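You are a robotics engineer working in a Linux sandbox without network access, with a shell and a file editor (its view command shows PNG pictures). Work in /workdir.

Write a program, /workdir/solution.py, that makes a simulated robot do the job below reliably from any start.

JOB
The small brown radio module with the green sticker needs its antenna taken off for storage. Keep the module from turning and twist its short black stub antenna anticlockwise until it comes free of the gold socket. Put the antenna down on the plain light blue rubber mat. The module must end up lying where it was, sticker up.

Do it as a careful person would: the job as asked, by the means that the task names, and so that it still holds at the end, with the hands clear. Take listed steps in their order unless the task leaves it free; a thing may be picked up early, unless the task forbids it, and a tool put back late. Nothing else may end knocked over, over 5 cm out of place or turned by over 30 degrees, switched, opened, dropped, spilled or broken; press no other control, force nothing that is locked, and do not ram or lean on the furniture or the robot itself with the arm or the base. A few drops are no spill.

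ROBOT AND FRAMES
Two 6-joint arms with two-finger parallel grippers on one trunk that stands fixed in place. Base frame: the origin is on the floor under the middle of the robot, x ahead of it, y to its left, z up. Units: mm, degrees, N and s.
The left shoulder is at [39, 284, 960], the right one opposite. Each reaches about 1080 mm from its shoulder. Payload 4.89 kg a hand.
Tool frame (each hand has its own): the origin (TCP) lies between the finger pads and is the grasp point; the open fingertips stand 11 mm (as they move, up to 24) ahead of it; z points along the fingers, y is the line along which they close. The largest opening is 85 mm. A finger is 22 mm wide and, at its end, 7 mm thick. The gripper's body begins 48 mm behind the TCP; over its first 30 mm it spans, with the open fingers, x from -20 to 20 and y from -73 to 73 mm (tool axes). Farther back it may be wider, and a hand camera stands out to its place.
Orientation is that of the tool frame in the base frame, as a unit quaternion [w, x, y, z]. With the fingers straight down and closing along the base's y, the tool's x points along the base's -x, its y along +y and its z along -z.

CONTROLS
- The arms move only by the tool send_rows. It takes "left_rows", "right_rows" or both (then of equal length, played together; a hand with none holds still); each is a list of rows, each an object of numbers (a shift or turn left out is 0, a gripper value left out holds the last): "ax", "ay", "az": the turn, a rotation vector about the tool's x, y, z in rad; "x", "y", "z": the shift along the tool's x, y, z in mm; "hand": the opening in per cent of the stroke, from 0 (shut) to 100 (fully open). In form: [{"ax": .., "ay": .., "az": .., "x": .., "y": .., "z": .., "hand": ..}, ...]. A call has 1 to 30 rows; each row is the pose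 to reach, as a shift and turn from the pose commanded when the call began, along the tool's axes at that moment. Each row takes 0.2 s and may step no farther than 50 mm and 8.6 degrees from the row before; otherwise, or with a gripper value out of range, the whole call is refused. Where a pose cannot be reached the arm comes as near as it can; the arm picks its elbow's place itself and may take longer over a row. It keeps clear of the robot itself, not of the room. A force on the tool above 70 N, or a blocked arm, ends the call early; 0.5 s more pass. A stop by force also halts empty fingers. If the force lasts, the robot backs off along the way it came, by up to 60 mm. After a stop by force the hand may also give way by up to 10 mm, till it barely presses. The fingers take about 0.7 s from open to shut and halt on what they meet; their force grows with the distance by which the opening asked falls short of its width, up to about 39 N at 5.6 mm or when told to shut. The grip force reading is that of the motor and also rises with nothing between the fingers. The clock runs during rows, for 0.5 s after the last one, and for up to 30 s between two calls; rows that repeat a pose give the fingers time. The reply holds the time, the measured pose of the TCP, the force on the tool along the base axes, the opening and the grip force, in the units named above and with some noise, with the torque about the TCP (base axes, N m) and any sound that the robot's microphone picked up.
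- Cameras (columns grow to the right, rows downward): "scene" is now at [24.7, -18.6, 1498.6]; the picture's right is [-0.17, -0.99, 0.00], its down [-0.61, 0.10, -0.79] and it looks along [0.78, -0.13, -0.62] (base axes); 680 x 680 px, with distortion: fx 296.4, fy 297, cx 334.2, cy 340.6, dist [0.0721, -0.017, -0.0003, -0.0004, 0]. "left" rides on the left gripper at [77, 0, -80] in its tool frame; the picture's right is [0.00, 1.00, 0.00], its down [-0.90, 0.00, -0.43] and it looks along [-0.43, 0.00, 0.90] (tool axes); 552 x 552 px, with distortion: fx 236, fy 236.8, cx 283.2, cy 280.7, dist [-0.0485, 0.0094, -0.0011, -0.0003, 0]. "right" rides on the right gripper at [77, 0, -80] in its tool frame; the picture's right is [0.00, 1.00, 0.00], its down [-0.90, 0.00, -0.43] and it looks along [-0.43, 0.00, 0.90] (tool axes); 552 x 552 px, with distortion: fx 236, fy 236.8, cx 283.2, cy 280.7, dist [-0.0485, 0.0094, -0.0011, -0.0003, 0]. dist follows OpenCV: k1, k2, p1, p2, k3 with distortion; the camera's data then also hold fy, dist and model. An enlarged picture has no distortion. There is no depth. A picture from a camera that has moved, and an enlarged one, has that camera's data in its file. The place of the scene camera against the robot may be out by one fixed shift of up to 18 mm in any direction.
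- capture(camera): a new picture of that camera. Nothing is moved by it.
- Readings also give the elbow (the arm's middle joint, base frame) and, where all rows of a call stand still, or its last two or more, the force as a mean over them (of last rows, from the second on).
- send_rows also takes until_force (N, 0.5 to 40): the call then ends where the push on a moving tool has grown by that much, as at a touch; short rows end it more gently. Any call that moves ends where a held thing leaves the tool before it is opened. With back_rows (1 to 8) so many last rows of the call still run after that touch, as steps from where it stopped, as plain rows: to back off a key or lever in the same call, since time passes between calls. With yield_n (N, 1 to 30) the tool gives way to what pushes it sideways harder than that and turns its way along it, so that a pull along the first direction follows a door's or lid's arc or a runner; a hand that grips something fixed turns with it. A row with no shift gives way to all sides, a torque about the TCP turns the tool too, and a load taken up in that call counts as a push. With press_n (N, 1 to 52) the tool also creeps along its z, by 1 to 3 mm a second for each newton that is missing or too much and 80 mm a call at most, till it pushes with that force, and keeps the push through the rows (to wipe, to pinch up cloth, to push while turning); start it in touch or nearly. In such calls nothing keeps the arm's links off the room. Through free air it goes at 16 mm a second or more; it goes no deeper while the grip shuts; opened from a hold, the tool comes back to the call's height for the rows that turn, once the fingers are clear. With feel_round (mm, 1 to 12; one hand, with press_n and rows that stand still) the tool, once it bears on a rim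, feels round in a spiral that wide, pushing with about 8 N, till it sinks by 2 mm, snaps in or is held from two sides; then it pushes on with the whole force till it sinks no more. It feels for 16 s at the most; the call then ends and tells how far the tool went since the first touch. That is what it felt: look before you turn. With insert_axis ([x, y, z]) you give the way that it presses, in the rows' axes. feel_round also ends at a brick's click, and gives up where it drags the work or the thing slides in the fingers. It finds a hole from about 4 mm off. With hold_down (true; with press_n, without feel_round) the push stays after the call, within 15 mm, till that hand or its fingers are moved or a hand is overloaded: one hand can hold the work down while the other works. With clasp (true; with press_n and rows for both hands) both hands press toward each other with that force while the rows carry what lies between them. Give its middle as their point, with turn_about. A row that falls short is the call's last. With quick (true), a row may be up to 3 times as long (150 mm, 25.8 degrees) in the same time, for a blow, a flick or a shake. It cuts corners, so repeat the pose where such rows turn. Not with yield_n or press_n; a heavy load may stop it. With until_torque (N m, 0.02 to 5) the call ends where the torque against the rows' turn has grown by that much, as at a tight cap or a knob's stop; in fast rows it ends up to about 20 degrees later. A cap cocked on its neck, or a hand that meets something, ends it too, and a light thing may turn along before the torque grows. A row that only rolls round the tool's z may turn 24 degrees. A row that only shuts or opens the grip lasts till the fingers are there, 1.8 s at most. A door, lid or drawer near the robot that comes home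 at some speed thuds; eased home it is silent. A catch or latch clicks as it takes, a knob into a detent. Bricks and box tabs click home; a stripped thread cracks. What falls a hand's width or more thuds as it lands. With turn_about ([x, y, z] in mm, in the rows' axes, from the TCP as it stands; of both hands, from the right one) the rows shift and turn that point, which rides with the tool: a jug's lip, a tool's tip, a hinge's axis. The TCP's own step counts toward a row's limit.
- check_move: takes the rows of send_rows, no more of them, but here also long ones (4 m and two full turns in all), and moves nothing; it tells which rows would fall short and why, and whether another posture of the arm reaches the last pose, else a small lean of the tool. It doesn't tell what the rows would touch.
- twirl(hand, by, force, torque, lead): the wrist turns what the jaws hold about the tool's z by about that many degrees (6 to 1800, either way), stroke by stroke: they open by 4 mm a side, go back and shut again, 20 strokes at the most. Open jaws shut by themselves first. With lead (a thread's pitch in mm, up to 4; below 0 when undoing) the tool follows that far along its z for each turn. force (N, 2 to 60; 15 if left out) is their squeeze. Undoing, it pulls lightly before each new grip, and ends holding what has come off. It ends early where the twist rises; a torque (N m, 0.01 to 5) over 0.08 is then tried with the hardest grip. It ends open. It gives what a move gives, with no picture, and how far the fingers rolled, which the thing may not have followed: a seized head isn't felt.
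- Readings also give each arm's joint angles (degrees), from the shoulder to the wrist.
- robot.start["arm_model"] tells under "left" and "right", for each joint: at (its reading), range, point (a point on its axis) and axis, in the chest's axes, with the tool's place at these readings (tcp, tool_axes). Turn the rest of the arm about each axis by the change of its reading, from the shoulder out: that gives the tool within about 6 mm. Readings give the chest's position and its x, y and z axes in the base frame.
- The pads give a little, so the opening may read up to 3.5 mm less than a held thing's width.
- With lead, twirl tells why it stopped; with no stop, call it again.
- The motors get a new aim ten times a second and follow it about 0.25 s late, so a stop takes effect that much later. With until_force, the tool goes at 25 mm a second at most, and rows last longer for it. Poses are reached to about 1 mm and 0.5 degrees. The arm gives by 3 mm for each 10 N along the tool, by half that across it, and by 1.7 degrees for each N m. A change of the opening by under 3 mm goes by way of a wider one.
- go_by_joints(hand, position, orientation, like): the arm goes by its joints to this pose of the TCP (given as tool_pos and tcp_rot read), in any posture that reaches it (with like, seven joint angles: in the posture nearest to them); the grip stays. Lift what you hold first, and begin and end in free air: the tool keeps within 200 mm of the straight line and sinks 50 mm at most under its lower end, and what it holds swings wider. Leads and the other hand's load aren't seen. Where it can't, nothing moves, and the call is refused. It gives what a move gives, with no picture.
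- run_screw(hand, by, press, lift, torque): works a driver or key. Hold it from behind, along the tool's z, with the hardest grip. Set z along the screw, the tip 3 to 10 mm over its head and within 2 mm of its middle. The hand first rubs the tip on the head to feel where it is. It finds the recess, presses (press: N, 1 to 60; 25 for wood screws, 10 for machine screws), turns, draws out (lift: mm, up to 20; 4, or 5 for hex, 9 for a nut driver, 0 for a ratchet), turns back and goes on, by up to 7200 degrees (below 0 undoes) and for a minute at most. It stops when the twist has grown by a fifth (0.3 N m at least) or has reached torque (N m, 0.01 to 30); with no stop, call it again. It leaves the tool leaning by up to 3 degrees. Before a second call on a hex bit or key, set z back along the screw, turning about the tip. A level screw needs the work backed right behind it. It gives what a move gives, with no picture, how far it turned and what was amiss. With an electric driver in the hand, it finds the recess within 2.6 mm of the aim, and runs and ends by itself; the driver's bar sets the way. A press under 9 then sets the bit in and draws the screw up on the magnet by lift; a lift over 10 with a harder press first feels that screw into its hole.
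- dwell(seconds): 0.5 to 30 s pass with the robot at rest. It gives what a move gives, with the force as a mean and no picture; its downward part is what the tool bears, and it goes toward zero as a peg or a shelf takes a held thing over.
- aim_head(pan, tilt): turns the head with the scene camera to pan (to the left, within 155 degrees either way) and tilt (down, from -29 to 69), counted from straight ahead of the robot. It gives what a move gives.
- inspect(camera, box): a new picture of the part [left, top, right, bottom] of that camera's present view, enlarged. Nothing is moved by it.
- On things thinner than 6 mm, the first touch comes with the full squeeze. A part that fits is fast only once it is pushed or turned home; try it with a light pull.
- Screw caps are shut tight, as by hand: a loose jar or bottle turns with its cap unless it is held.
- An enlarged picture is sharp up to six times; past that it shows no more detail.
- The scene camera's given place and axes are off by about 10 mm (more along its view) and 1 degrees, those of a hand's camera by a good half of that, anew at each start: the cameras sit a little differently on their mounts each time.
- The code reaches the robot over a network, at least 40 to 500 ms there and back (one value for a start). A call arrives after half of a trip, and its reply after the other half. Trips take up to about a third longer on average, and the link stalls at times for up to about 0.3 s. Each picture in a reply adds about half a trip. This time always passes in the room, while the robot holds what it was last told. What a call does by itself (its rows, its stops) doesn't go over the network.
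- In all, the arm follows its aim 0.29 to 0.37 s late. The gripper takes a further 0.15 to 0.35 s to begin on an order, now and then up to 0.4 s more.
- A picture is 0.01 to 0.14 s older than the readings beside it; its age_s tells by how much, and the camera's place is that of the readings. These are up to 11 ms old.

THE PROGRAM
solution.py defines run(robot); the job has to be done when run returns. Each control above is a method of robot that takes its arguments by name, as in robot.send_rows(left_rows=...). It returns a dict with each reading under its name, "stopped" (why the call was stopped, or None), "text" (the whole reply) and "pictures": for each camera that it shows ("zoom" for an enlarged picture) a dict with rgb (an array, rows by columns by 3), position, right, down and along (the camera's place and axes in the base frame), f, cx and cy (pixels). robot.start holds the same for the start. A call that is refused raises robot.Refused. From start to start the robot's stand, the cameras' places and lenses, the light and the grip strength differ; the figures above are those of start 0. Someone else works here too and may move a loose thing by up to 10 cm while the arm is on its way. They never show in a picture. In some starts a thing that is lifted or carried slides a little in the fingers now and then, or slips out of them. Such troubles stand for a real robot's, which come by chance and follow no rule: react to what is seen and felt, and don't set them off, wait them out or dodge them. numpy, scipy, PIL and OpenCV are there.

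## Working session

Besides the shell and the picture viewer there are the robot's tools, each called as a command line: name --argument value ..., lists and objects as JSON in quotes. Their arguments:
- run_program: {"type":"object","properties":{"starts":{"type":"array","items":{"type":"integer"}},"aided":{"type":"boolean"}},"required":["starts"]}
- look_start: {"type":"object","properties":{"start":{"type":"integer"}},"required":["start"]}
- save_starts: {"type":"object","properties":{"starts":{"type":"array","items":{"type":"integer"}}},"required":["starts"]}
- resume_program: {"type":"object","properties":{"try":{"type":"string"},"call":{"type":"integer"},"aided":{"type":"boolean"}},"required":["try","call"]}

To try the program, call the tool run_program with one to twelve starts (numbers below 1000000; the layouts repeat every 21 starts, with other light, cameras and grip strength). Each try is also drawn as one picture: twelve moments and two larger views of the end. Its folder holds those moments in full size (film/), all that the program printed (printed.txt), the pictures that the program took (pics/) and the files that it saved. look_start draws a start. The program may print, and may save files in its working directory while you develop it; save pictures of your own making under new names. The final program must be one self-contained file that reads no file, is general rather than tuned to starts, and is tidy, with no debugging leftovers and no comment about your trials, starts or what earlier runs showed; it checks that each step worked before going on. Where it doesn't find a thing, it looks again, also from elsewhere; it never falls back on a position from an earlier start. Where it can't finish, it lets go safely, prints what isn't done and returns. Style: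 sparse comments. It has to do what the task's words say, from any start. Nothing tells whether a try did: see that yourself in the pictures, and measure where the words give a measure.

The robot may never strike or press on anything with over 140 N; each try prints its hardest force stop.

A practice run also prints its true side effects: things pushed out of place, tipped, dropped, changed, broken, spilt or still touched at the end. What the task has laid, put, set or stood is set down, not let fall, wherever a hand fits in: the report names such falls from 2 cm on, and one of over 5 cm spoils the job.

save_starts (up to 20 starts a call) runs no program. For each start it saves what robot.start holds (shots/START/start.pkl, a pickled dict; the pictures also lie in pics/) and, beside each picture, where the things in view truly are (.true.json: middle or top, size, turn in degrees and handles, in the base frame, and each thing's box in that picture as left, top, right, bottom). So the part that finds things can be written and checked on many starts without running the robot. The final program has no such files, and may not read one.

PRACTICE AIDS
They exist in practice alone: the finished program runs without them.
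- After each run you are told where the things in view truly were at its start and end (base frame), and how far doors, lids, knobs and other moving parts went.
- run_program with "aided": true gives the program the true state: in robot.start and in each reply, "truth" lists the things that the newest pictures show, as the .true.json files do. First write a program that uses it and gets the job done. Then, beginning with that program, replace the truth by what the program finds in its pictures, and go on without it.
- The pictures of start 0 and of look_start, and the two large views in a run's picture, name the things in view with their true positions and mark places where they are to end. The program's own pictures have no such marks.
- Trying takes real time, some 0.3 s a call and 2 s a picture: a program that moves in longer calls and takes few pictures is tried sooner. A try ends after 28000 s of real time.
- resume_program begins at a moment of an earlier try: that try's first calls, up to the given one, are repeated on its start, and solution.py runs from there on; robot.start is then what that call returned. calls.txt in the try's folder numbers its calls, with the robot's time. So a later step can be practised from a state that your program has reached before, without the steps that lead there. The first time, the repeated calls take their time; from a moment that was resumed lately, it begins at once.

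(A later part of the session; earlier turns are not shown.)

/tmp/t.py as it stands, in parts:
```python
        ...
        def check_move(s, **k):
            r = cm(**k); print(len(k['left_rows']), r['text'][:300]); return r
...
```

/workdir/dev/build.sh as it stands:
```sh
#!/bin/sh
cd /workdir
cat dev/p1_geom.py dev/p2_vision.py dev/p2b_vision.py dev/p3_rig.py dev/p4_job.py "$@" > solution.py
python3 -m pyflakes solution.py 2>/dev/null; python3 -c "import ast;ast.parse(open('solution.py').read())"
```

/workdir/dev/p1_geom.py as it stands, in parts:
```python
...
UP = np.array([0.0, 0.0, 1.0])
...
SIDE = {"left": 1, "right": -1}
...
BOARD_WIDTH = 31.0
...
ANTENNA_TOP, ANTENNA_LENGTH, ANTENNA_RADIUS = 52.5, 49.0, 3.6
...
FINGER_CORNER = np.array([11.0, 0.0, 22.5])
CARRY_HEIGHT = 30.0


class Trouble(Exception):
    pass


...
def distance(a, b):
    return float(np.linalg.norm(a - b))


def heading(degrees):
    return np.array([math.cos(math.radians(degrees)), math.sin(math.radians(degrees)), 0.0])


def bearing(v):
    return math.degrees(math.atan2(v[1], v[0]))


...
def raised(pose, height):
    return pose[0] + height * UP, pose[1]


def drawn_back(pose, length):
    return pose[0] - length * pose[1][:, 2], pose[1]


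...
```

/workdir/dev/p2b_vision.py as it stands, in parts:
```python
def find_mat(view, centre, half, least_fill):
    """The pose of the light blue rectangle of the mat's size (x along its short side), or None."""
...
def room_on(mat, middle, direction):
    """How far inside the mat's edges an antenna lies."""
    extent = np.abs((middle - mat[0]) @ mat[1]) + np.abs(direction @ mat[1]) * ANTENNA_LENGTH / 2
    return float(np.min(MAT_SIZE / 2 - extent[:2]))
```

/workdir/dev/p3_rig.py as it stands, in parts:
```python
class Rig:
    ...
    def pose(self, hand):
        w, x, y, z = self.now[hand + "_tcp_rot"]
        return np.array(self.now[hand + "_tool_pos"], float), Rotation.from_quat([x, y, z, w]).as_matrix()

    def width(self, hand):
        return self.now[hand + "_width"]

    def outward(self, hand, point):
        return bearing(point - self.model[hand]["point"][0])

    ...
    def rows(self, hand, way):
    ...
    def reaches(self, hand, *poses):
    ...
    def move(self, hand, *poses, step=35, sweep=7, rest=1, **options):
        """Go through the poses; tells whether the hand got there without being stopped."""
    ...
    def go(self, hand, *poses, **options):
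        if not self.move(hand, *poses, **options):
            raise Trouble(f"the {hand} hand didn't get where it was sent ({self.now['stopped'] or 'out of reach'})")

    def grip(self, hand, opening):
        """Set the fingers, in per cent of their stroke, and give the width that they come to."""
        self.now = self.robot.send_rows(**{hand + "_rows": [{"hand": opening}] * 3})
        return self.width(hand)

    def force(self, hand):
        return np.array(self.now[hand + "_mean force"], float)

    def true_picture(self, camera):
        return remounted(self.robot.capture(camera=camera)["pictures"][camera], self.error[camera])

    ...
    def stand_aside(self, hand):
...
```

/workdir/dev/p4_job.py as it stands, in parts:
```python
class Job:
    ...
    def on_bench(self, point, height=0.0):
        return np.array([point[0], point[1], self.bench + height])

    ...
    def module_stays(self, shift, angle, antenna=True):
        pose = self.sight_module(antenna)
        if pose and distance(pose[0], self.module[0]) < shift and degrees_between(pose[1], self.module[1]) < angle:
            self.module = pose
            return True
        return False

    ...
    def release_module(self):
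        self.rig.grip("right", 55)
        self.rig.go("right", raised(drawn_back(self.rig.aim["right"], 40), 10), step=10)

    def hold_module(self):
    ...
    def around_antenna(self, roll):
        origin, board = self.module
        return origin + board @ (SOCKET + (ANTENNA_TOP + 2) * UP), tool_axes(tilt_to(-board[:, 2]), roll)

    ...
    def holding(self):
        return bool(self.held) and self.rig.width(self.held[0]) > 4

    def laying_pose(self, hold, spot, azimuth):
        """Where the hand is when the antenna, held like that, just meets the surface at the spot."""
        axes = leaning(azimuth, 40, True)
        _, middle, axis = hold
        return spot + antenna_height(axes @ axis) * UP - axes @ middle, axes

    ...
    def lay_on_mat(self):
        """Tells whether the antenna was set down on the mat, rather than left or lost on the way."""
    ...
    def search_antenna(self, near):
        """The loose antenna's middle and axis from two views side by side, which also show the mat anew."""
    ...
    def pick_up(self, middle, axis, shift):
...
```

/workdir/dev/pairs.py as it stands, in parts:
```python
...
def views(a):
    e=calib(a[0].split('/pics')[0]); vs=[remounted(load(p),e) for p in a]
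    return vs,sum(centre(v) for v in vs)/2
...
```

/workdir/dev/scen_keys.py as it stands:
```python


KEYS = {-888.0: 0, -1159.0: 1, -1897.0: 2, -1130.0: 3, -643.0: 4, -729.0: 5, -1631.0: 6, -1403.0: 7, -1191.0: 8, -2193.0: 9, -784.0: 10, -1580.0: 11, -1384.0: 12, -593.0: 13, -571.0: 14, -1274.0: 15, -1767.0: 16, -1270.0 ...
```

```bash
cd /workdir; ls runs | tail -6; dev/build.sh; wc -l solution.py; awk 'length>120 {print FILENAME": "FNR": "length}' solution.py; sed -n '/^def find_mat/,$p' solution.py
```

```text
027_start5
028_start0
028_start2
028_start3
028_start4
028_start5
870 solution.py
solution.py: 401: 121
solution.py: 591: 121
solution.py: 620: 124
solution.py: 690: 123
solution.py: 710: 129
def find_mat(view, centre, half, least_fill):
    """The pose of the light blue rectangle of the mat's size (x along its short side), or None."""
    step = half / 150
    rgb, points = top_view(view, centre, half, step)
    r, g, b = np.moveaxis(cv2.GaussianBlur(rgb, (0, 0), 1.0).astype(np.float32), -1, 0)
    blue = (b - r > 0.22 * (b + 25)) & (g > r + 8) & (b > 60)
    for blob in blobs(ndimage.binary_opening(blue, iterations=2)):
        spots = points[blob][:, :2].astype(np.float32)
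        middle, size, angle = cv2.minAreaRect(spots)
        fill = cv2.contourArea(cv2.convexHull(spots)) / max(size[0] * size[1], 1)
        if np.all(np.abs(np.sort(size) / MAT_SIZE - 1) < 0.15) and fill > least_fill:
            return np.array([*middle, centre[2]]), turn(math.radians(angle + 90 * (size[0] > size[1])) * UP)
    return None


def antenna_matcher(view, length):
    """A function that rates antennas (middles, axes from tip to nut) by the picture; a match is over 0."""
    scale = view["f"] / length
    r, g, b = np.moveaxis(view["rgb"].astype(np.float32), -1, 0)
    matt = ndimage.grey_opening(np.log(np.maximum(np.maximum(r, g), b) + 12), size=int(4.5 * scale) | 1)
    grey = cv2.GaussianBlur(matt - np.median(matt), (0, 0), 0.9 * scale)
    gold = cv2.GaussianBlur((np.minimum(r, 1.3 * g) - b) / (r + 40), (0, 0), 1.2 * scale)

    def match(middles, axes):
        ray = unit(middles - view["position"])
        side = unit(np.cross(axes, ray) + 1e-6)
        onward = np.cross(ray, side)

        def at(image, along, across=0.0, beyond=0.0):
            return sample(image, project(view, middles + along * axes + across * side + beyond * onward), np.nan)

        stations = (-20, -12, -4, 4, 12)
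        body = np.array([(at(grey, s, -2) + at(grey, s, 2)) / 2 for s in stations])
        flanks = np.array([np.minimum(at(grey, s, -6), at(grey, s, 6)) for s in stations]) - body
        tip = at(grey, -21, 0, -5.5) - at(grey, -21, 0, -1.5)
        nut = at(gold, 21.5) - np.maximum(at(gold, 10), np.minimum(at(gold, 21.5, -9), at(gold, 21.5, 9)) / 2)
        end = at(grey, 21.5, 0, 6) - body[-1]
        nut_shows = np.clip(3 * np.sum(axes * onward, -1) - 1.5, 0, 1)
        signs = np.array([flanks.mean(0) - 0.25, flanks.min(0) - 0.08, -body.mean(0) - 0.2,
                          tip - 0.08, end - 0.15, 2 * nut - 0.25 * nut_shows + 0.1 * (1 - nut_shows)])
        return np.nan_to_num(np.minimum(np.tanh(signs), 10 * signs).mean(0), nan=-9)

    return match, grey


def find_antenna(views, centre, half):
    """Middle and axis of the loose antenna, lying or standing near the centre, as all views show it, or None."""
    matches, greys = zip(*(antenna_matcher(view, distance(view["position"], centre)) for view in views))

    def rate(middles, axes):
        scores = np.array([match(middles, axes) for match in matches])
        gap = middles[..., 2] - centre[2] - antenna_height(axes)
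        stable = (np.abs(axes[..., 2]) < 0.4) | (axes[..., 2] < -0.985)
        return (scores.mean(0) + scores.min(0)) / 2 - np.maximum(0.004 * gap, -0.05 * gap) - ~stable

    random, best = np.random.default_rng(0), (0.32, None)
    for axes, lift in itertools.product((np.array([heading(a) for a in range(0, 360, 8)]), -UP[None]), (1, 8)):
        tops = [top_view(dict(view, rgb=grey), centre + (antenna_height(axes[0]) + lift) * UP, half, 1.5)
                for view, grey in zip(views, greys)]
        dark = np.all([(top < -0.1) & (ndimage.grey_closing(top, size=15) - top > 0.15) for top, _ in tops], 0)
        if not dark.any():
            continue
        tries = np.stack(np.broadcast_arrays(tops[0][1][dark][:, None], axes), 2).reshape(-1, 2, 3)
        for spread in np.geomspace(4, 0.3, 12):
            scores = rate(tries[:, 0], tries[:, 1])
            found = tries[scores.argmax()]
            tries = found + spread * random.normal(size=(1500, 2, 3)) * [[1], [0.04]]
            tries[:, 1], tries[0] = unit(tries[:, 1]), found
        if scores.max() > best[0]:
            best = scores.max(), tuple(found)
    return best[1]


def room_on(mat, middle, direction):
    """How far inside the mat's edges an antenna lies."""
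    extent = np.abs((middle - mat[0]) @ mat[1]) + np.abs(direction @ mat[1]) * ANTENNA_LENGTH / 2
    return float(np.min(MAT_SIZE / 2 - extent[:2]))


class Rig:
    """The robot, the poses last asked of its hands, and their cameras."""

    def __init__(self, robot):
        self.robot, self.now = robot, robot.start
        self.model = robot.start["arm_model"]
        self.aim = {hand: self.pose(hand) for hand in SIDE}
        self.error = {camera: np.zeros(6) for camera in (*SIDE, "scene")}
        self.lens = {}
        for hand, (position, axes) in self.aim.items():
            self.lens[hand] = carried(robot.start["pictures"][hand], -axes.T @ position, axes.T)

    def pose(self, hand):
        w, x, y, z = self.now[hand + "_tcp_rot"]
        return np.array(self.now[hand + "_tool_pos"], float), Rotation.from_quat([x, y, z, w]).as_matrix()

    def width(self, hand):
        return self.now[hand + "_width"]

    def outward(self, hand, point):
        return bearing(point - self.model[hand]["point"][0])

    def wrist_roll(self, hand, way):
        """The largest angle of the last joint along a way that begins at the present pose."""
        points, joint_axes = np.array(self.model[hand]["point"]), np.array(self.model[hand]["axis"])
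        offset, length = (points[-1] - points[0]) @ joint_axes[1], distance(points[-1], self.model[hand]["tcp"])
        angles = []
        for pose in way:
            wrist = (drawn_back(pose, length)[0] - points[0])[:2]
            across = heading(bearing(wrist) + math.degrees(math.acos(offset / max(np.linalg.norm(wrist), abs(offset)))))
            angles.append(math.atan2(*(across @ pose[1])[:2]))
        now = self.now[hand + "_joint angles"][-1] * (joint_axes[-1] @ self.model[hand]["tool_axes"][2])
        return np.abs(now + np.degrees(np.unwrap(angles) - angles[0])).max()

    def route(self, hand, poses, step, sweep):
        """Poses on the way through the given ones; the wrist rolls the way that keeps it off its stops."""
        way = [self.aim[hand]]
        for goal, axes in poses:
            position, (tilt, roll), (end_tilt, end_roll) = way[-1][0], tilt_and_roll(way[-1][1]), tilt_and_roll(axes)
            ways = []
            for rolled in (end_roll - roll) % 360 - np.array([0, 360]):
                angle = math.hypot(rolled, 1.3 * math.degrees(distance(tilt, end_tilt)))
                count = math.ceil(max(distance(position, goal) / step, angle / sweep, 1))
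                ways.append(way + [(position + t * (goal - position),
                                    tool_axes(tilt + t * (end_tilt - tilt), roll + t * rolled))
                                   for t in np.arange(1, count + 1) / count])
            way = min(ways, key=lambda w: (max(self.wrist_roll(hand, w), 180), len(w)))
        return way

    def rows(self, hand, way):
        position, axes = self.aim[hand]
        rows, last = [], np.zeros(3)
        for goal, goal_axes in way:
            vector = turn_between(axes, goal_axes)
            if distance(vector, last) > math.pi:  # keep on turning past half a turn
                vector = vector - 2 * math.pi * unit(vector)
            rows.append(dict(zip(("x", "y", "z", "ax", "ay", "az"), np.r_[(goal - position) @ axes, vector].tolist())))
            last = vector
        return rows

    def reaches(self, hand, *poses):
        way = self.route(hand, poses, 300, 40)
        if self.wrist_roll(hand, way) > self.model[hand]["range"][-1][1] - 2:
            return False
        try:
            return "every row is in reach" in self.robot.check_move(**{hand + "_rows": self.rows(hand, way[1:])})["text"]
        except self.robot.Refused:
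            return False

    def move(self, hand, *poses, step=35, sweep=7, rest=1, **options):
        """Go through the poses; tells whether the hand got there without being stopped."""
        far = distance(self.aim[hand][0], poses[-1][0]) > 100
        way = self.route(hand, poses, step, sweep)[1:]
        for first in range(0, len(way), 22):
            part = way[first:first + 22] + way[-1:] * (rest if first + 22 >= len(way) else 0)
            self.now = self.robot.send_rows(**{hand + "_rows": self.rows(hand, part)}, **options)
            self.aim[hand] = part[-1]
            position, axes = self.pose(hand)
            if self.now["stopped"] or distance(position, part[-1][0]) > 35 or degrees_between(axes, part[-1][1]) > 5:
                self.aim[hand] = position, axes
                return False
        if far and distance(position, poses[-1][0]) > 1.3:  # rows are relative, so long ways drift
            self.aim[hand] = position, axes
            return self.move(hand, poses[-1], rest=rest)
        return True

    def go(self, hand, *poses, **options):
        if not self.move(hand, *poses, **options):
            raise Trouble(f"the {hand} hand didn't get where it was sent ({self.now['stopped'] or 'out of reach'})")

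    def grip(self, hand, opening):
        """Set the fingers, in per cent of their stroke, and give the width that they come to."""
        self.now = self.robot.send_rows(**{hand + "_rows": [{"hand": opening}] * 3})
        return self.width(hand)

    def force(self, hand):
        return np.array(self.now[hand + "_mean force"], float)

    def true_picture(self, camera):
        return remounted(self.robot.capture(camera=camera)["pictures"][camera], self.error[camera])

    def zoom(self, camera, target, half):
        """An enlarged picture that spans so many mm to each side of the target."""
        if camera in SIDE:
            lens = remounted(carried(self.lens[camera], *self.pose(camera)), self.error[camera])
        else:
            lens = self.true_picture(camera)
        size = min(lens["rgb"].shape[:2]) - 1
        span = int(np.clip(2 * half * lens["f"] / max((target - lens["position"]) @ lens["along"], 1), size / 6, size))
        left, top = (int(np.clip(c - span / 2, 0, size - span)) for c in project(lens, target))
        return self.robot.inspect(camera=camera, box=[left, top, left + span, top + span])["pictures"]["zoom"]

    def true_zoom(self, camera, target, half):
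        return remounted(self.zoom(camera, target, half), self.error[camera])

    def face(self, hand, target, axes, length):
        """Point the hand's camera at the target from that far off, leaning outward if need be."""
        lens = self.lens[hand]
        for lean in (0, 10, 20, 30):
            leant = turn(heading(self.outward(hand, target) - 90) * math.radians(lean)) @ axes
            pose = target - leant @ (lens["position"] + length * lens["along"]), leant
            way = [pose]
            position, now = self.aim[hand]
            if position[2] < pose[0][2] and distance(position[:2], pose[0][:2]) > 80:
                way.insert(0, (np.r_[position[:2], pose[0][2]], now))
            if self.reaches(hand, *way):
                self.go(hand, *way, rest=2)
                return True
        return False

    def stand_aside(self, hand):
        position, axes = self.aim[hand]
        aside = np.array([450, 520 * SIDE[hand], BENCH_GUESS + 300])
        if distance(position, aside) > 20:
            back = position - 40 * heading(self.outward(hand, position))
            self.go(hand, raised((back, axes), np.clip(BENCH_GUESS + 130 - back[2], 0, 100)),
                    (aside, tool_axes(0 * UP, 180)), step=45)


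class Job:
    def __init__(self, robot):
        self.rig = Rig(robot)
        self.bench = BENCH_GUESS
        self.module = self.home = self.mat = None
        self.held = None  # the hand with the loose antenna, and the antenna's middle and axis in its frame
        self.undone = {"off": "the antenna isn't off the module", "laid": "the antenna isn't laid on the mat",
                       "home": "the module wasn't seen lying in its place"}

    def on_bench(self, point, height=0.0):
        return np.array([point[0], point[1], self.bench + height])

    def bench_views(self, hand):
        """Wide views of the bench with their middles: from the head, then from the hand if one is free."""
        rig = self.rig
        for y in (0, -250, 250, -500, 500):
            centre = self.on_bench([860, y], 3)
            rig.robot.aim_head(pan=bearing(centre), tilt=38)
            yield rig.zoom("scene", centre, 300), centre
        for y in (300, 100, -100) if hand else ():
            centre = self.on_bench([800, y * SIDE[hand]], 3)
            if rig.face(hand, centre, leaning(rig.outward(hand, centre), 75, False), 430):
                yield rig.true_picture(hand), centre

    def search_mat(self, hand):
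        for view, centre in self.bench_views(hand):
            mat = find_mat(view, centre, 300, 0.86)
            if mat:
                self.mat = mat
                return
        raise Trouble("the light blue mat wasn't found")

    def search_module(self):
        for view, centre in self.bench_views("left"):
            for sticker in find_stickers(view, centre, 300, 1.2)[:2]:
                if self.survey(sticker) or self.survey_anew(sticker):
                    return
        raise Trouble("the module wasn't found")

    def survey(self, target):
        """Measure the module from several sides, which also shows how the left camera is mounted."""
        rig, views, found, pose = self.rig, [], [], None
        for roll, length in ((180, 270), (100, 210), (20, 200), (None, 250)):
            axes = tool_axes(0 * UP, roll) if roll else self.watching(pose)
            if not rig.face("left", target + 10 * UP, axes, length):
                continue
            view = rig.zoom("left", target + 10 * UP, 60 if pose else 90)
            seen = find_module(view, target, rig.error["left"])
            if not seen:
                return False
            pose, target = seen[0], seen[0][0]
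            views.append(view)
            found.append(seen[1])
        if len(views) < 3:
            return False
        pose, error = fit(views, found, pose, rig.error["left"], calibrate=True)
        worst = max(np.median(np.abs(misfit(remounted(v, error), pose, f))) for v, f in zip(views, found))
        if worst > 0.25:
            return False
        self.module, rig.error["left"], self.bench = pose, error, pose[0][2] - BOARD_HEIGHT
        return True

    def survey_anew(self, near):
        """Look round with the left camera for a module that isn't where it was, and measure it there."""
        rig = self.rig
        for _ in range(2):
            near = self.on_bench(near, 3)
            if not rig.face("left", near, tool_axes(0 * UP, 130), 280):
                return False
< truncated lines 301-317 >
...   error = self.rig.error["left"]
        pose, _, share = follow(view, self.module, error, antenna)
        if share > 0.5:
            return pose
        seen = find_module(view, self.module[0], error, antenna)
        return seen[0] if seen else None

    def module_stays(self, shift, angle, antenna=True):
        pose = self.sight_module(antenna)
        if pose and distance(pose[0], self.module[0]) < shift and degrees_between(pose[1], self.module[1]) < angle:
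            self.module = pose
            return True
        return False

    def pinch(self):
        """Hold the module by its long edges, at the raised end, with the right hand."""
        rig, (origin, board) = self.rig, self.module
        axes = leaning(bearing(board[:, 0]), 45, False)
        touch = self.on_bench(origin - 24 * board[:, 0]) - axes @ FINGER_CORNER, axes
        hover = raised(drawn_back(touch, 30), 50)
        if not rig.reaches("right", hover, touch):
            raise Trouble("the module is out of the right hand's reach")
        rig.grip("right", 55)
        rig.go("right", hover)
        if not self.module_stays(3, 4):
            return False
        self.home = self.module
        if rig.move("right", raised(touch, 12), step=5, until_force=5):
            rig.move("right", raised(touch, -5), step=2, until_force=3)
            if rig.now["stopped"] and abs(rig.aim["right"][0][2] - touch[0][2]) < 4:
                rig.go("right", raised(rig.aim["right"], 2))
                if self.module_stays(3, 4) and abs(rig.grip("right", 0) - BOARD_WIDTH) < 3.5 and self.module_stays(6, 8):
                    return True
        self.release_module()
        return False

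    def release_module(self):
        self.rig.grip("right", 55)
        self.rig.go("right", raised(drawn_back(self.rig.aim["right"], 40), 10), step=10)

    def hold_module(self):
        for _ in range(4):
            if self.pinch():
                return
            self.rig.stand_aside("right")
            if not self.survey_anew(self.module[0]):
                self.rig.stand_aside("left")
                self.search_module()
        raise Trouble("the module couldn't be held")

    def around_antenna(self, roll):
        origin, board = self.module
        return origin + board @ (SOCKET + (ANTENNA_TOP + 2) * UP), tool_axes(tilt_to(-board[:, 2]), roll)

    def straddle_antenna(self):
        """Set the open left fingers round the antenna's tip; gives the rolls between which they can turn."""
        rig, ahead = self.rig, bearing(self.module[1][:, 0])
        stop = rig.outward("left", self.module[0]) + 18  # a stroke must not cross the wrist's stop
        for first in max(ahead, stop) + np.array([5, 20, 35, 50]):
            grasp, last = self.around_antenna(first), max(ahead + 110, first + 45)
            if rig.reaches("left", drawn_back(grasp, 40), grasp, self.around_antenna(first - 4), self.around_antenna(last)):
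                break
        else:
            raise Trouble("the antenna is out of the left hand's reach")
        rig.grip("left", 25)
        for _ in range(3):
            rig.go("left", drawn_back(self.around_antenna(first), 40), rest=2)
            if self.module_stays(6, 8) and rig.move("left", self.around_antenna(first), step=5, until_force=4):
                return first, last
        raise Trouble("the fingers couldn't be set round the antenna")

    def comes_away(self, pose, rest):
        """Pull gently along the antenna: one that still sits on its thread pulls back."""
        rig = self.rig
        for length in (4, 9):
            if not rig.move("left", drawn_back(pose, length), step=2.5, rest=4):
                return rig.width("left") < 4
            if (rig.force("left") - rest) @ pose[1][:, 2] > 1.2:
                return False
        return True

    def unscrew(self):
        rig = self.rig
        first, last = self.straddle_antenna()
        (position, begin), (_, end) = self.around_antenna(first), self.around_antenna(last)
        for _ in range(30):
            rig.go("left", (position, begin), sweep=22, rest=4)
            rest = rig.force("left")
            if not 4 < rig.grip("left", 0) < 11:
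                raise Trouble("the antenna isn't between the fingers")
            rig.go("left", (position, end), sweep=14, rest=4)
            side_load = end[:, :2] @ ((rig.force("left") - rest) @ end[:, :2])
            if self.comes_away((position, end), rest):
                self.held = "left", (2 + ANTENNA_LENGTH / 2) * UP, UP
                rig.move("left", drawn_back((position, end), 20), step=5)
                return
            rig.go("left", (position, end), step=2.5)
            rig.grip("left", 19)
            if abs(rig.width("right") - BOARD_WIDTH) > 3.5:
                raise Trouble("the module slipped from the right hand")
            position = position + np.clip(0.12 * side_load, -0.6, 0.6)  # toward the true axis
        raise Trouble("the antenna doesn't come free")

    def take_off(self):
        self.undone["off"] = "the antenna isn't off the module"
        for hand in SIDE:
            self.rig.stand_aside(hand)
        self.search_module()
        self.hold_module()
        self.unscrew()
        self.undone.pop("off")
        self.release_module()
        self.rig.stand_aside("right")

    def holding(self):
        return bool(self.held) and self.rig.width(self.held[0]) > 4

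    def laying_pose(self, hold, spot, azimuth):
        """Where the hand is when the antenna, held like that, just meets the surface at the spot."""
        axes = leaning(azimuth, 40, True)
        _, middle, axis = hold
        return spot + antenna_height(axes @ axis) * UP - axes @ middle, axes

    def plan_laying(self, hold, *before):
        """The spot nearest the mat's middle at which the hand can lay the antenna, and its azimuth there."""
        rig, hand, (centre, sides) = self.rig, hold[0], self.mat
        outward = rig.outward(hand, centre)
        for azimuth in outward + SIDE[hand] * np.array([20, 35, -20]):
            for share in (0.0, 0.3, 0.6, 1.0):
                slack = MAT_SIZE / 2 - 12 - np.abs(heading(azimuth) @ sides[:, :2]) * ANTENNA_LENGTH / 2
                spot = self.on_bench(centre - share * sides[:, :2] @ (slack * np.sign(heading(outward) @ sides[:, :2])), 2)
                pose = self.laying_pose(hold, spot, azimuth)
                beyond = pose[0] + 8 * heading(outward), pose[1]
                if rig.reaches(hand, *before, raised(pose, CARRY_HEIGHT), beyond):
                    return spot, azimuth
        return None

    def set_down(self, pose):
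        """Lower the antenna till it touches, let go and draw back; tells whether it was held till then."""
        rig, hand = self.rig, self.held[0]
        if rig.move(hand, raised(pose, 12), step=5, until_force=3):
            rig.move(hand, raised(pose, -18), step=1.5, until_force=1.5)
        kept = self.holding()
        rig.grip(hand, 22)
        self.held = None
        rig.go(hand, raised(drawn_back(rig.aim[hand], 30), 20), step=10)
        return kept

    def carry(self, spot, azimuth):
        """Bring the antenna over the spot, low above the bench; tells whether it is still held."""
        arrived = self.rig.move(self.held[0], raised(self.laying_pose(self.held, spot, azimuth), CARRY_HEIGHT), step=20, sweep=5)
        if self.holding() and not arrived:
            raise Trouble("the hand was stopped on its way with the antenna")
        return self.holding()

    def approach_mat(self):
        """Carry the antenna to where the hand's camera shows the mat as it lies now."""
        rig, hand = self.rig, self.held[0]
        for _ in range(2):
            centre = self.on_bench(self.mat[0], 2)
            _, azimuth = self.plan_laying(self.held) or (None, rig.outward(hand, centre) + 20 * SIDE[hand])
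            for short in (90, 140, 190):
                spot = centre - short * heading(azimuth)
                if rig.reaches(hand, raised(self.laying_pose(self.held, spot, azimuth), CARRY_HEIGHT)):
                    if not self.carry(spot, azimuth):
                        return False
                    mat = find_mat(rig.true_picture(hand), centre, 230, 0.75)
                    if mat:
                        self.mat = mat
                        return True
            self.search_mat(None)
        raise Trouble("the mat isn't to be seen from the hand")

    def lay_aside(self):
        """Set the antenna down in the free space from which the right hand came to the module."""
        spot = self.on_bench(self.home[0] - 90 * self.home[1][:, 0])
        azimuth = self.rig.outward(self.held[0], spot) + 30 * SIDE[self.held[0]]
        if self.carry(spot, azimuth):
            self.set_down(self.laying_pose(self.held, spot, azimuth))

    def lay_on_mat(self):
        """Tells whether the antenna was set down on the mat, rather than left or lost on the way."""
        if not self.approach_mat():
            return False
        plan = self.plan_laying(self.held)
        if not plan:
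            self.lay_aside()
            return False
        return self.carry(*plan) and self.set_down(self.laying_pose(self.held, *plan))

    def search_antenna(self, near):
        """The loose antenna's middle and axis from two views side by side, which also show the mat anew."""
        rig = self.rig
        rig.grip("left", 100)
        places = [near, self.mat[0], (self.mat[0] + self.home[0]) / 2, self.home[0]]
        places += [near + 140 * heading(a) for a in (180, 90, -90)]
        for swing, place in itertools.product((22, 60), map(self.on_bench, places)):
            azimuth = rig.outward("left", place) + swing
            views = [rig.true_zoom("left", place, 140) for aside in (-50, 50)
                     if rig.face("left", place + aside * heading(azimuth + 90), leaning(azimuth, 50, True), 245)]
            found = len(views) == 2 and find_antenna(views, place, 160)
            if found:
                self.mat = find_mat(views[0], self.on_bench(place, 2), 200, 0.8) or self.mat
                return found
        raise Trouble("the antenna was lost from sight")

    def grasps(self, middle, axis, shift):
        """Hands and poses that close across the antenna: at its tip if it stands, else so far from its middle."""
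        if axis[2] < -0.7:
            for slope, hand in itertools.product((90, 75, 60), SIDE):
                axes = leaning(self.rig.outward(hand, middle) + 45 * SIDE[hand], slope, True)
                yield hand, (middle - (ANTENNA_LENGTH / 2 - 11) * axis - 13 * axes[:, 2], axes)
            return
        corner = middle + shift * axis - ANTENNA_RADIUS * UP
        for slope, hand, sense, skew in itertools.product((55, 70, 88), SIDE, (1, -1), (0, 12, -12)):
            if slope > 80 or sense * axis @ heading(self.rig.outward(hand, middle)) > 0:
                axes = leaning(bearing(sense * axis) + skew, slope, True)
                yield hand, (corner - axes @ (FINGER_CORNER * [-1, 1, 1]), axes)

    def choose_grasp(self, middle, axis, shift):
        """A grasp in reach, if possible by a hand that can also bring the antenna to the mat."""
        choice = None
        for hand, grasp in self.grasps(middle, axis, shift):
            if self.rig.reaches(hand, raised(grasp, 70), raised(grasp, -4)):
                if self.plan_laying((hand, (middle - grasp[0]) @ grasp[1], axis @ grasp[1]), raised(grasp, 70)):
                    return hand, grasp
                choice = choice or (hand, grasp)
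        if not choice:
            raise Trouble("the antenna is out of reach")
        return choice

    def pick_up(self, middle, axis, shift):
        rig = self.rig
        hand, grasp = self.choose_grasp(middle, axis, shift)
        if hand == "right":
            rig.stand_aside("left")
        opening = 16 + 40 * abs(float(axis @ grasp[1][:, 1]))
        rig.grip(hand, opening)
        rig.go(hand, raised(grasp, 70))
        if rig.move(hand, raised(grasp, 14), step=5, until_force=4):
            rig.move(hand, raised(grasp, -4), step=1.5, until_force=2)
        rig.go(hand, raised(rig.aim[hand], 1.5))
        position, axes = rig.aim[hand]
        if position[2] < grasp[0][2] + 5 and 4 < rig.grip(hand, 0) < 11:
            self.held = hand, (middle - position) @ axes, axis @ axes
        else:
            rig.grip(hand, opening)
        rig.move(hand, raised(rig.aim[hand], CARRY_HEIGHT), step=10)
        return hand

    def bring_antenna(self):
        """Lay the antenna on the mat and see it there; take it up again wherever else it is found."""
        rig, hand, misses = self.rig, "left", 0
        for retries in range(9, -1, -1):
            laid = self.holding() and self.lay_on_mat()
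            self.held = None
            near = rig.aim[hand][0] + 30 * rig.aim[hand][1][:, 2]
            if hand == "right":
                rig.stand_aside("right")
            middle, axis = self.search_antenna(near)
            if laid and room_on(self.mat, middle, axis) > 2:
                self.undone.pop("laid")
                return
            if not retries:
                raise Trouble("the antenna couldn't be brought onto the mat")
            if distance(middle - axis * ANTENNA_LENGTH / 2, self.around_antenna(0)[0]) < 12:
                self.take_off()
                hand = "left"
            else:
                hand = self.pick_up(middle, axis, (0, -20, 20)[misses % 3])
            misses = 0 if self.holding() else misses + 1

    def check_module(self):
        self.module = self.home
        for axes in (self.watching(self.home), tool_axes(0 * UP, 170)):
            if self.rig.face("left", self.home[0], axes, 230) and self.module_stays(20, 15, antenna=False):
                self.undone.pop("home")
                return
        raise Trouble("the module isn't to be seen as it lay")

    def work(self):
        for hand in SIDE:
            self.rig.stand_aside(hand)
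        self.search_mat("right")
        self.take_off()
        self.bring_antenna()
        self.check_module()
        self.rig.stand_aside("left")

    def let_go(self):
        """Free the module, set down the antenna if it is held, and take the hands away."""
        rig = self.rig
        for hand in ("right", "left"):
            try:
                if self.holding() and self.held[0] == hand:
                    self.lay_aside()
                rig.grip(hand, min(100, rig.width(hand) / 0.85 + 18))
                rig.move(hand, drawn_back(rig.aim[hand], 40), step=10)
                rig.stand_aside(hand)
            except (Trouble, rig.robot.Refused) as trouble:
                print(f"The {hand} hand isn't clear: {trouble}.")


def run(robot):
    job = Job(robot)
    try:
        job.work()
    except (Trouble, robot.Refused) as trouble:
        print(f"Stopped: {trouble}.")
        job.let_go()
    print("Not done: " + "; ".join(job.undone.values()) + "." if job.undone else "Done.")
```

```bash
cd /workdir; cp dev/p4_job.py dev/p4_v4.py; python3 - <<'E'
def sub(s, x, y):
    assert s.count(x) == 1, (s.count(x), x)
    return s.replace(x, y)

s=open('dev/p1_geom.py').read()
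s=sub(s,"CARRY_HEIGHT = 30.0\n",'''CARRY_HEIGHT = 30.0

UNDONE = {"off": "the antenna isn't off the module",
          "laid": "the antenna wasn't seen laid on the mat",
          "home": "the module wasn't seen lying in its place"}
''')
open('dev/p1_geom.py','w').write(s)

s=open('dev/p2b_vision.py').read()
s=sub(s,"by the picture; a match is over 0.","as black bars with a gold end.")
open('dev/p2b_vision.py','w').write(s)

s=open('dev/p3_rig.py').read()
s=sub(s,'''            across = heading(bearing(wrist) + math.degrees(math.acos(offset / max(np.linalg.norm(wrist), abs(offset)))))
            angles.append(math.atan2(*(across @ pose[1])[:2]))
''','''            swing = math.degrees(math.acos(offset / max(np.linalg.norm(wrist), abs(offset))))
            angles.append(math.atan2(*(heading(bearing(wrist) + swing) @ pose[1])[:2]))
''')
s=sub(s,'''            return "every row is in reach" in self.robot.check_move(**{hand + "_rows": self.rows(hand, way[1:])})["text"]
        except self.robot.Refused:
            return False
''','''            reply = self.robot.check_move(**{hand + "_rows": self.rows(hand, way[1:])})
        except self.robot.Refused:
            return False
        return "every row is in reach" in reply["text"]
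''')
open('dev/p3_rig.py','w').write(s)

s=open('dev/p4_job.py').read()
s=sub(s,'''        self.undone = {"off": "the antenna isn't off the module", "laid": "the antenna isn't laid on the mat",
                       "home": "the module wasn't seen lying in its place"}
''','''        self.done = set()
''')
s=sub(s,'''    def search_module(self):''','''    def sight_mat(self, hand):
        """Tells whether the hand's camera shows the mat, and takes its pose from there."""
        mat = find_mat(self.rig.true_picture(hand), self.on_bench(self.mat[0], 2), 230, 0.75)
        self.mat = mat or self.mat
        return bool(mat)

    def search_module(self):''')
s=sub(s,'''        self.home = self.module
        if rig.move("right"''','''        if rig.move("right"''')
s=sub(s,'''                if self.module_stays(3, 4) and abs(rig.grip("right", 0) - BOARD_WIDTH) < 3.5 and self.module_stays(6, 8):
                    return True
        self.release_module()
        return False
''','''                if self.module_stays(3, 4):
                    rig.grip("right", 0)
                    if self.module_held() and self.module_stays(6, 8):
                        self.home = self.home or (origin, board)
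                        return True
        self.release_module()
        return False

    def module_held(self):
        return abs(self.rig.width("right") - BOARD_WIDTH) < 3.5
''')
a=s.index('    def straddle_antenna'); b=s.index('    def holding')
s=s[:a]+'''    def plan_stroke(self):
        """The rolls between which the left hand can turn the antenna anticlockwise, clear of the right hand."""
        rig, ahead = self.rig, bearing(self.module[1][:, 0])
        stop = rig.outward("left", self.module[0]) + 18  # a stroke must not cross the wrist's stop
        for first in max(ahead, stop) + np.array([5, 20, 35, 50]):
            last = max(ahead + 110, first + 45)
            poses = [self.around_antenna(roll) for roll in (first, first - 4, last)]
            if rig.reaches("left", drawn_back(poses[0], 40), *poses):
                return first, last
        raise Trouble("the antenna is out of the left hand's reach")

    def straddle_antenna(self, roll):
        """Tells whether the open left fingers came down round the antenna's tip."""
        rig = self.rig
        rig.grip("left", 25)
        for _ in range(3):
            rig.go("left", drawn_back(self.around_antenna(roll), 40), rest=2)
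            if self.module_stays(6, 8) and rig.move("left", self.around_antenna(roll), step=5, until_force=4):
                return True
        return False

    def comes_away(self, pose, rest):
        """Pull gently along the antenna: one that still sits on its thread pulls back."""
        rig = self.rig
        for length in (4, 9):
            if not rig.move("left", drawn_back(pose, length), step=2.5, rest=4):
                return False
            if (rig.force("left") - rest) @ pose[1][:, 2] > 1.2:
                return False
        return self.module_held()

    def unscrew(self):
        """Turn the antenna off stroke by stroke; tells whether it came away in the left hand."""
        rig = self.rig
        first, last = self.plan_stroke()
        if not self.straddle_antenna(first):
            return False
        (position, begin), (_, end) = self.around_antenna(first), self.around_antenna(last)
        for _ in range(30):
            rig.go("left", (position, begin), sweep=22, rest=4)
            rest = rig.force("left")
            if not 4 < rig.grip("left", 0) < 11 or not rig.move("left", (position, end), sweep=14, rest=4):
                return False
            side_load = end[:, :2] @ ((rig.force("left") - rest) @ end[:, :2])
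            if self.comes_away((position, end), rest):
                return True
            if rig.width("left") < 4 or not rig.move("left", (position, end), step=2.5) or not self.module_held():
                return False
            rig.grip("left", 19)
            position = position + np.clip(0.12 * side_load, -0.6, 0.6)  # toward the true axis
        raise Trouble("the antenna doesn't come free")

    def take_off(self):
        rig = self.rig
        self.done.discard("off")
        for hand in SIDE:
            rig.stand_aside(hand)
        self.search_module()
        self.hold_module()
        if self.unscrew():
            self.held = "left", (2 + ANTENNA_LENGTH / 2) * UP, UP
            self.done.add("off")
        else:
            rig.grip("left", 25)
        rig.move("left", drawn_back(rig.aim["left"], 11 if self.held else 35), step=5)
        self.release_module()
        rig.stand_aside("right")

'''+s[b:]
s=sub(s,'''        outward = rig.outward(hand, centre)
        for azimuth in outward''','''        outward, sides = rig.outward(hand, centre), sides[:, :2]
        for azimuth in outward''')
s=sub(s,"np.abs(heading(azimuth) @ sides[:, :2])","np.abs(heading(azimuth) @ sides)")
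s=sub(s,"share * sides[:, :2] @ (slack * np.sign(heading(outward) @ sides[:, :2]))","share * sides @ (slack * np.sign(heading(outward) @ sides))")
s=sub(s,'''        arrived = self.rig.move(self.held[0], raised(self.laying_pose(self.held, spot, azimuth), CARRY_HEIGHT), step=20, sweep=5)
''','''        over = raised(self.laying_pose(self.held, spot, azimuth), CARRY_HEIGHT)
        arrived = self.rig.move(self.held[0], over, step=20, sweep=5)
''')
s=sub(s,'''                    mat = find_mat(rig.true_picture(hand), centre, 230, 0.75)
                    if mat:
                        self.mat = mat
                        return True
''','''                    if self.sight_mat(hand):
                        return True
''')
s=sub(s,'''from two views side by side, which also show the mat anew."""''','''from two views side by side."""''')
s=sub(s,'''                self.mat = find_mat(views[0], self.on_bench(place, 2), 200, 0.8) or self.mat
''','')
a=s.index('    def bring_antenna'); b=s.index('    def check_module')
s=s[:a]+'''    def on_socket(self, middle):
        return distance(middle, self.module[0]) < 80 and middle[2] > self.bench + ANTENNA_LENGTH / 2 + 2.5

    def bring_antenna(self):
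        """Lay the antenna on the mat and see it there; take it up again wherever else it is found."""
        rig, hand, misses = self.rig, "left", 0
        for retries in range(9, -1, -1):
            laid = self.holding() and self.lay_on_mat()
            self.held = None
            near = rig.aim[hand][0] + 30 * rig.aim[hand][1][:, 2]
            if hand == "right":
                rig.stand_aside("right")
            middle, axis = self.search_antenna(near)
            if laid and self.sight_mat("left") and room_on(self.mat, middle, axis) > 2:
                self.done.add("laid")
                return
            if not retries:
                raise Trouble("the antenna couldn't be brought onto the mat")
            if self.on_socket(middle):
                self.take_off()
                hand = "left"
            else:
                self.done.add("off")
                hand = self.pick_up(middle, axis, (0, -20, 20)[misses % 3])
            misses = 0 if self.holding() else misses + 1

'''+s[b:]
s=sub(s,'self.undone.pop("home")','self.done.add("home")')
s=sub(s,'''    print("Not done: " + "; ".join(job.undone.values()) + "." if job.undone else "Done.")''','''    undone = [words for step, words in UNDONE.items() if step not in job.done]
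    print("Not done: " + "; ".join(undone) + "." if undone else "Done.")''')
open('dev/p4_job.py','w').write(s)
E
dev/build.sh; awk 'length>120 {print FNR": "length}' solution.py; grep -n "undone" solution.py
cat > dev/scen3_tail.py <<'E'

_run2 = run
def run(robot):
    key = robot.start['left_tool_pos'][0] + robot.start['right_tool_pos'][1] * 7
    n = KEYS[min(KEYS, key=lambda k: abs(k - key))]
    kind = ('right opens', 'free taken for fast', 'left opens in pull')[n % 3]
    print('FAULT', n, kind)
    real, count = Job.comes_away, [0]
    def faulty(s, pose, rest):
        count[0] += 1
        if kind == 'right opens' and count[0] == 3:
            s.rig.grip('right', 55)
        r = real(s, pose, rest)
        if r and kind != 'right opens':
            Job.comes_away = real
            if kind == 'left opens in pull':
                s.rig.grip('left', 40); s.rig.move('left', drawn_back(pose, 45)); s.rig.grip('left', 0)
            return False
        return r
    Job.comes_away = faulty
    sm = Job.sight_mat
    def sm2(s, hand):
        r = sm(s, hand); print('mat', r, s.mat[0][:2].round(), end='; '); return r
    Job.sight_mat = sm2
    _run2(robot)
E
dev/build.sh dev/debug_tail.py dev/scen_keys.py dev/scen3_tail.py
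```

```text
895:    undone = [words for step, words in UNDONE.items() if step not in job.done]
896:    print("Not done: " + "; ".join(undone) + "." if undone else "Done.")
```

run_program --starts '[6,7,8,17]' --aided true

```text
start 6: the program ran to its end; ended at 265 s after 164 calls; force stops 0; side effects: none; picture: runs/029_start6/film.png
truly, at the start (base frame, mm): radio module middle [791.0, 80.0, 805.0], turned 0.0 degrees; stub antenna middle [807.0, 71.0, 832.0], turned 0.0 degrees; blue repair board middle [790.0, -400.0, 801.0], turned -90.0 degrees; flux pen middle [876.0, -185.0, 806.0], turned -88.0 degrees
truly, at the end (base frame, mm): radio module middle [792.0, 78.0, 805.0], turned 1.0 degrees
truly, parts that move: fume fan switch turns from -12 (shut) to 12 (open) degrees: -12 at the start, -12 to -12 on the way, -12 at the end; inner whip antenna turns from 0 (shut) to 90 (open) degrees: 87.9 at the start, 87.9 to 87.9 on the way, 87.9 at the end; inner antenna swivel turns from 0 (shut) to 100 (open) degrees: -0 at the start, -0 to -0 on the way, -0 at the end; soldering station switch turns from -12 (shut) to 12 (open) degrees: -12 at the start, -12 to -12 on the way, -12 at the end
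FAULT 6 right opens
45s pinch True; 3.1 3.2 0.2 114s search_antenna [806.  69. 828.] 178 -0.99; 160s pinch True; 3.5 3.5 2.7 -0.0 mat True [ 950. -185.]; 245s set_down True; 252s search_antenna [ 942. -182.  805.] -15 0.09; mat True [ 950. -184.]; ( [ 1.5 -2.4 -0. ]) Done.

start 7: the program ran to its end; ended at 217 s after 123 calls; force stops 0; side effects: none; picture: runs/029_start7/film.png
truly, at the start (base frame, mm): radio module middle [741.0, 180.0, 805.0], turned 0.0 degrees; blue repair board middle [740.0, -300.0, 801.0], turned -90.0 degrees; stub antenna middle [757.0, 171.0, 832.0], turned 0.0 degrees; flux pen middle [826.0, -86.0, 806.0], turned -88.0 degrees; purple pasted board middle [915.0, -410.0, 801.0], turned -78.0 degrees; soldering iron cord middle [957.0, -253.0, 807.0]; blue heat mat middle [900.0, -85.0, 801.0], turned -90.0 degrees
truly, at the end (base frame, mm): radio module middle [741.0, 180.0, 805.0], turned 1.0 degrees
truly, parts that move: fume fan switch turns from -12 (shut) to 12 (open) degrees: -12 at the start, -12 to -12 on the way, -12 at the end; soldering station switch turns from -12 (shut) to 12 (open) degrees: -12 at the start, -12 to -12 on the way, -12 at the end
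FAULT 7 free taken for fast
46s pinch True; 4.1 4.3 3.8 4.0 2.9 3.7 4.7 -0.0 mat True [902. -86.]; 198s set_down True; 204s search_antenna [894. -86. 804.] -11 0.10; mat True [901. -87.]; Done.

start 8: the program ran to its end; ended at 283 s after 171 calls; force stops 0; side effects: none; picture: runs/029_start8/film.png
truly, at the start (base frame, mm): radio module middle [791.0, 130.0, 805.0], turned 0.0 degrees; stub antenna middle [807.0, 121.0, 832.0], turned 0.0 degrees; blue repair board middle [790.0, -350.0, 801.0], turned -90.0 degrees; flux pen middle [876.0, -136.0, 806.0], turned -88.0 degrees; blue heat mat middle [950.0, -135.0, 801.0], turned -90.0 degrees
truly, at the end (base frame, mm): radio module middle [792.0, 130.0, 805.0], turned -1.0 degrees
truly, parts that move: soldering station switch turns from -12 (shut) to 12 (open) degrees: -12 at the start, -12 to -12 on the way, -12 at the end
FAULT 8 left opens in pull
45s pinch True; 4.1 3.6 3.4 5.0 4.1 2.4 0.0 168s search_antenna [805. 122. 829.] 170 -0.99; 213s pinch True; mat True [ 950. -135.]; 264s set_down True; 271s search_antenna [ 940. -132.  805.] -12 0.10; mat True [ 950. -135.]; Done.

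start 17: the program ran to its end; ended at 347 s after 167 calls; force stops 0; side effects: none; picture: runs/029_start17/film.png
truly, at the start (base frame, mm): radio module middle [791.0, 130.0, 805.0], turned 0.0 degrees; stub antenna middle [807.0, 121.0, 832.0], turned 0.0 degrees; blue repair board middle [790.0, -350.0, 801.0], turned -90.0 degrees; flux pen middle [876.0, -136.0, 806.0], turned -88.0 degrees
truly, at the end (base frame, mm): radio module middle [792.0, 129.0, 805.0], turned 1.0 degrees
truly, parts that move: fume fan switch turns from -12 (shut) to 12 (open) degrees: -12 at the start, -12 to -12 on the way, -12 at the end; soldering station switch turns from -12 (shut) to 12 (open) degrees: -12 at the start, -12 to -12 on the way, -12 at the end
FAULT 17 left opens in pull
57s pinch True; ( [-0.3  2.2  1.6]) 3.2 3.1 4.5 3.7 3.1 3.9 0.0 204s search_antenna [808. 122. 829.] 175 -0.99; 262s pinch True; mat True [ 950. -134.]; 323s set_down True; 331s search_antenna [ 942. -132.  805.] -10 0.06; mat True [ 950. -135.]; Done.
```

```bash
cd /workdir; python3 - <<'E'
s=open('dev/p4_job.py').read()
x='''        return distance(middle, self.module[0]) < 80 and middle[2] > self.bench + ANTENNA_LENGTH / 2 + 2.5
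'''
y='''        """The antenna stands where the socket was, or near there and higher than the bench would hold it."""
        off = distance(middle, drawn_back(self.around_antenna(0), -2 - ANTENNA_LENGTH / 2)[0])
        return off < 9 or (off < 80 and middle[2] > self.bench + ANTENNA_LENGTH / 2 + 2.5)
'''
if x in s:
    s=s.replace(x,y); open('dev/p4_job.py','w').write(s)
print(y in s)
E
dev/build.sh; awk 'length>120 {print FNR": "length}' solution.py; grep -n "#" solution.py; grep -nE "_run|KEYS|truth|open\(|print\(" solution.py; tail -12 solution.py; md5sum solution.py
python3 - <<'E'
import ast,re
src=open('/workdir/solution.py').read(); t=ast.parse(src)
names=[n.name for n in ast.walk(t) if isinstance(n,(ast.FunctionDef,ast.ClassDef))]+re.findall(r'\b[A-Z][A-Z_]+\b',src)
print('unused:',sorted({n for n in names if len(re.findall(r'\b'+n+r'\b',src))<2}))
E
```

```text
True
18:BENCH_GUESS = 800.0  # aims the first looks; the height is then measured
20:# The module in its own frame: origin mid top face, x toward the sticker, z along the antenna.
25:BOARD_HEIGHT = 5.6  # of the origin over the bench
26:PITCH = 7.0  # pin headers prop up the end away from the sticker
394:            if distance(vector, last) > math.pi:  # keep on turning past half a turn
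422:        if far and distance(position, poses[-1][0]) > 1.3:  # rows are relative, so long ways drift
485:        self.held = None  # the hand with the loose antenna, and the antenna's middle and axis in its frame
632:        stop = rig.outward("left", self.module[0]) + 18  # a stroke must not cross the wrist's stop
678:            position = position + np.clip(0.12 * side_load, -0.6, 0.6)  # toward the true axis
887:                print(f"The {hand} hand isn't clear: {trouble}.")
895:        print(f"Stopped: {trouble}.")
898:    print("Not done: " + "; ".join(undone) + "." if undone else "Done.")
                print(f"The {hand} hand isn't clear: {trouble}.")


def run(robot):
    job = Job(robot)
    try:
        job.work()
    except (Trouble, robot.Refused) as trouble:
        print(f"Stopped: {trouble}.")
        job.let_go()
    undone = [words for step, words in UNDONE.items() if step not in job.done]
    print("Not done: " + "; ".join(undone) + "." if undone else "Done.")
b0be07dea94eefae5d92a1ea59c77430  solution.py
unused: ['INTER_LINEAR', 'run']
```

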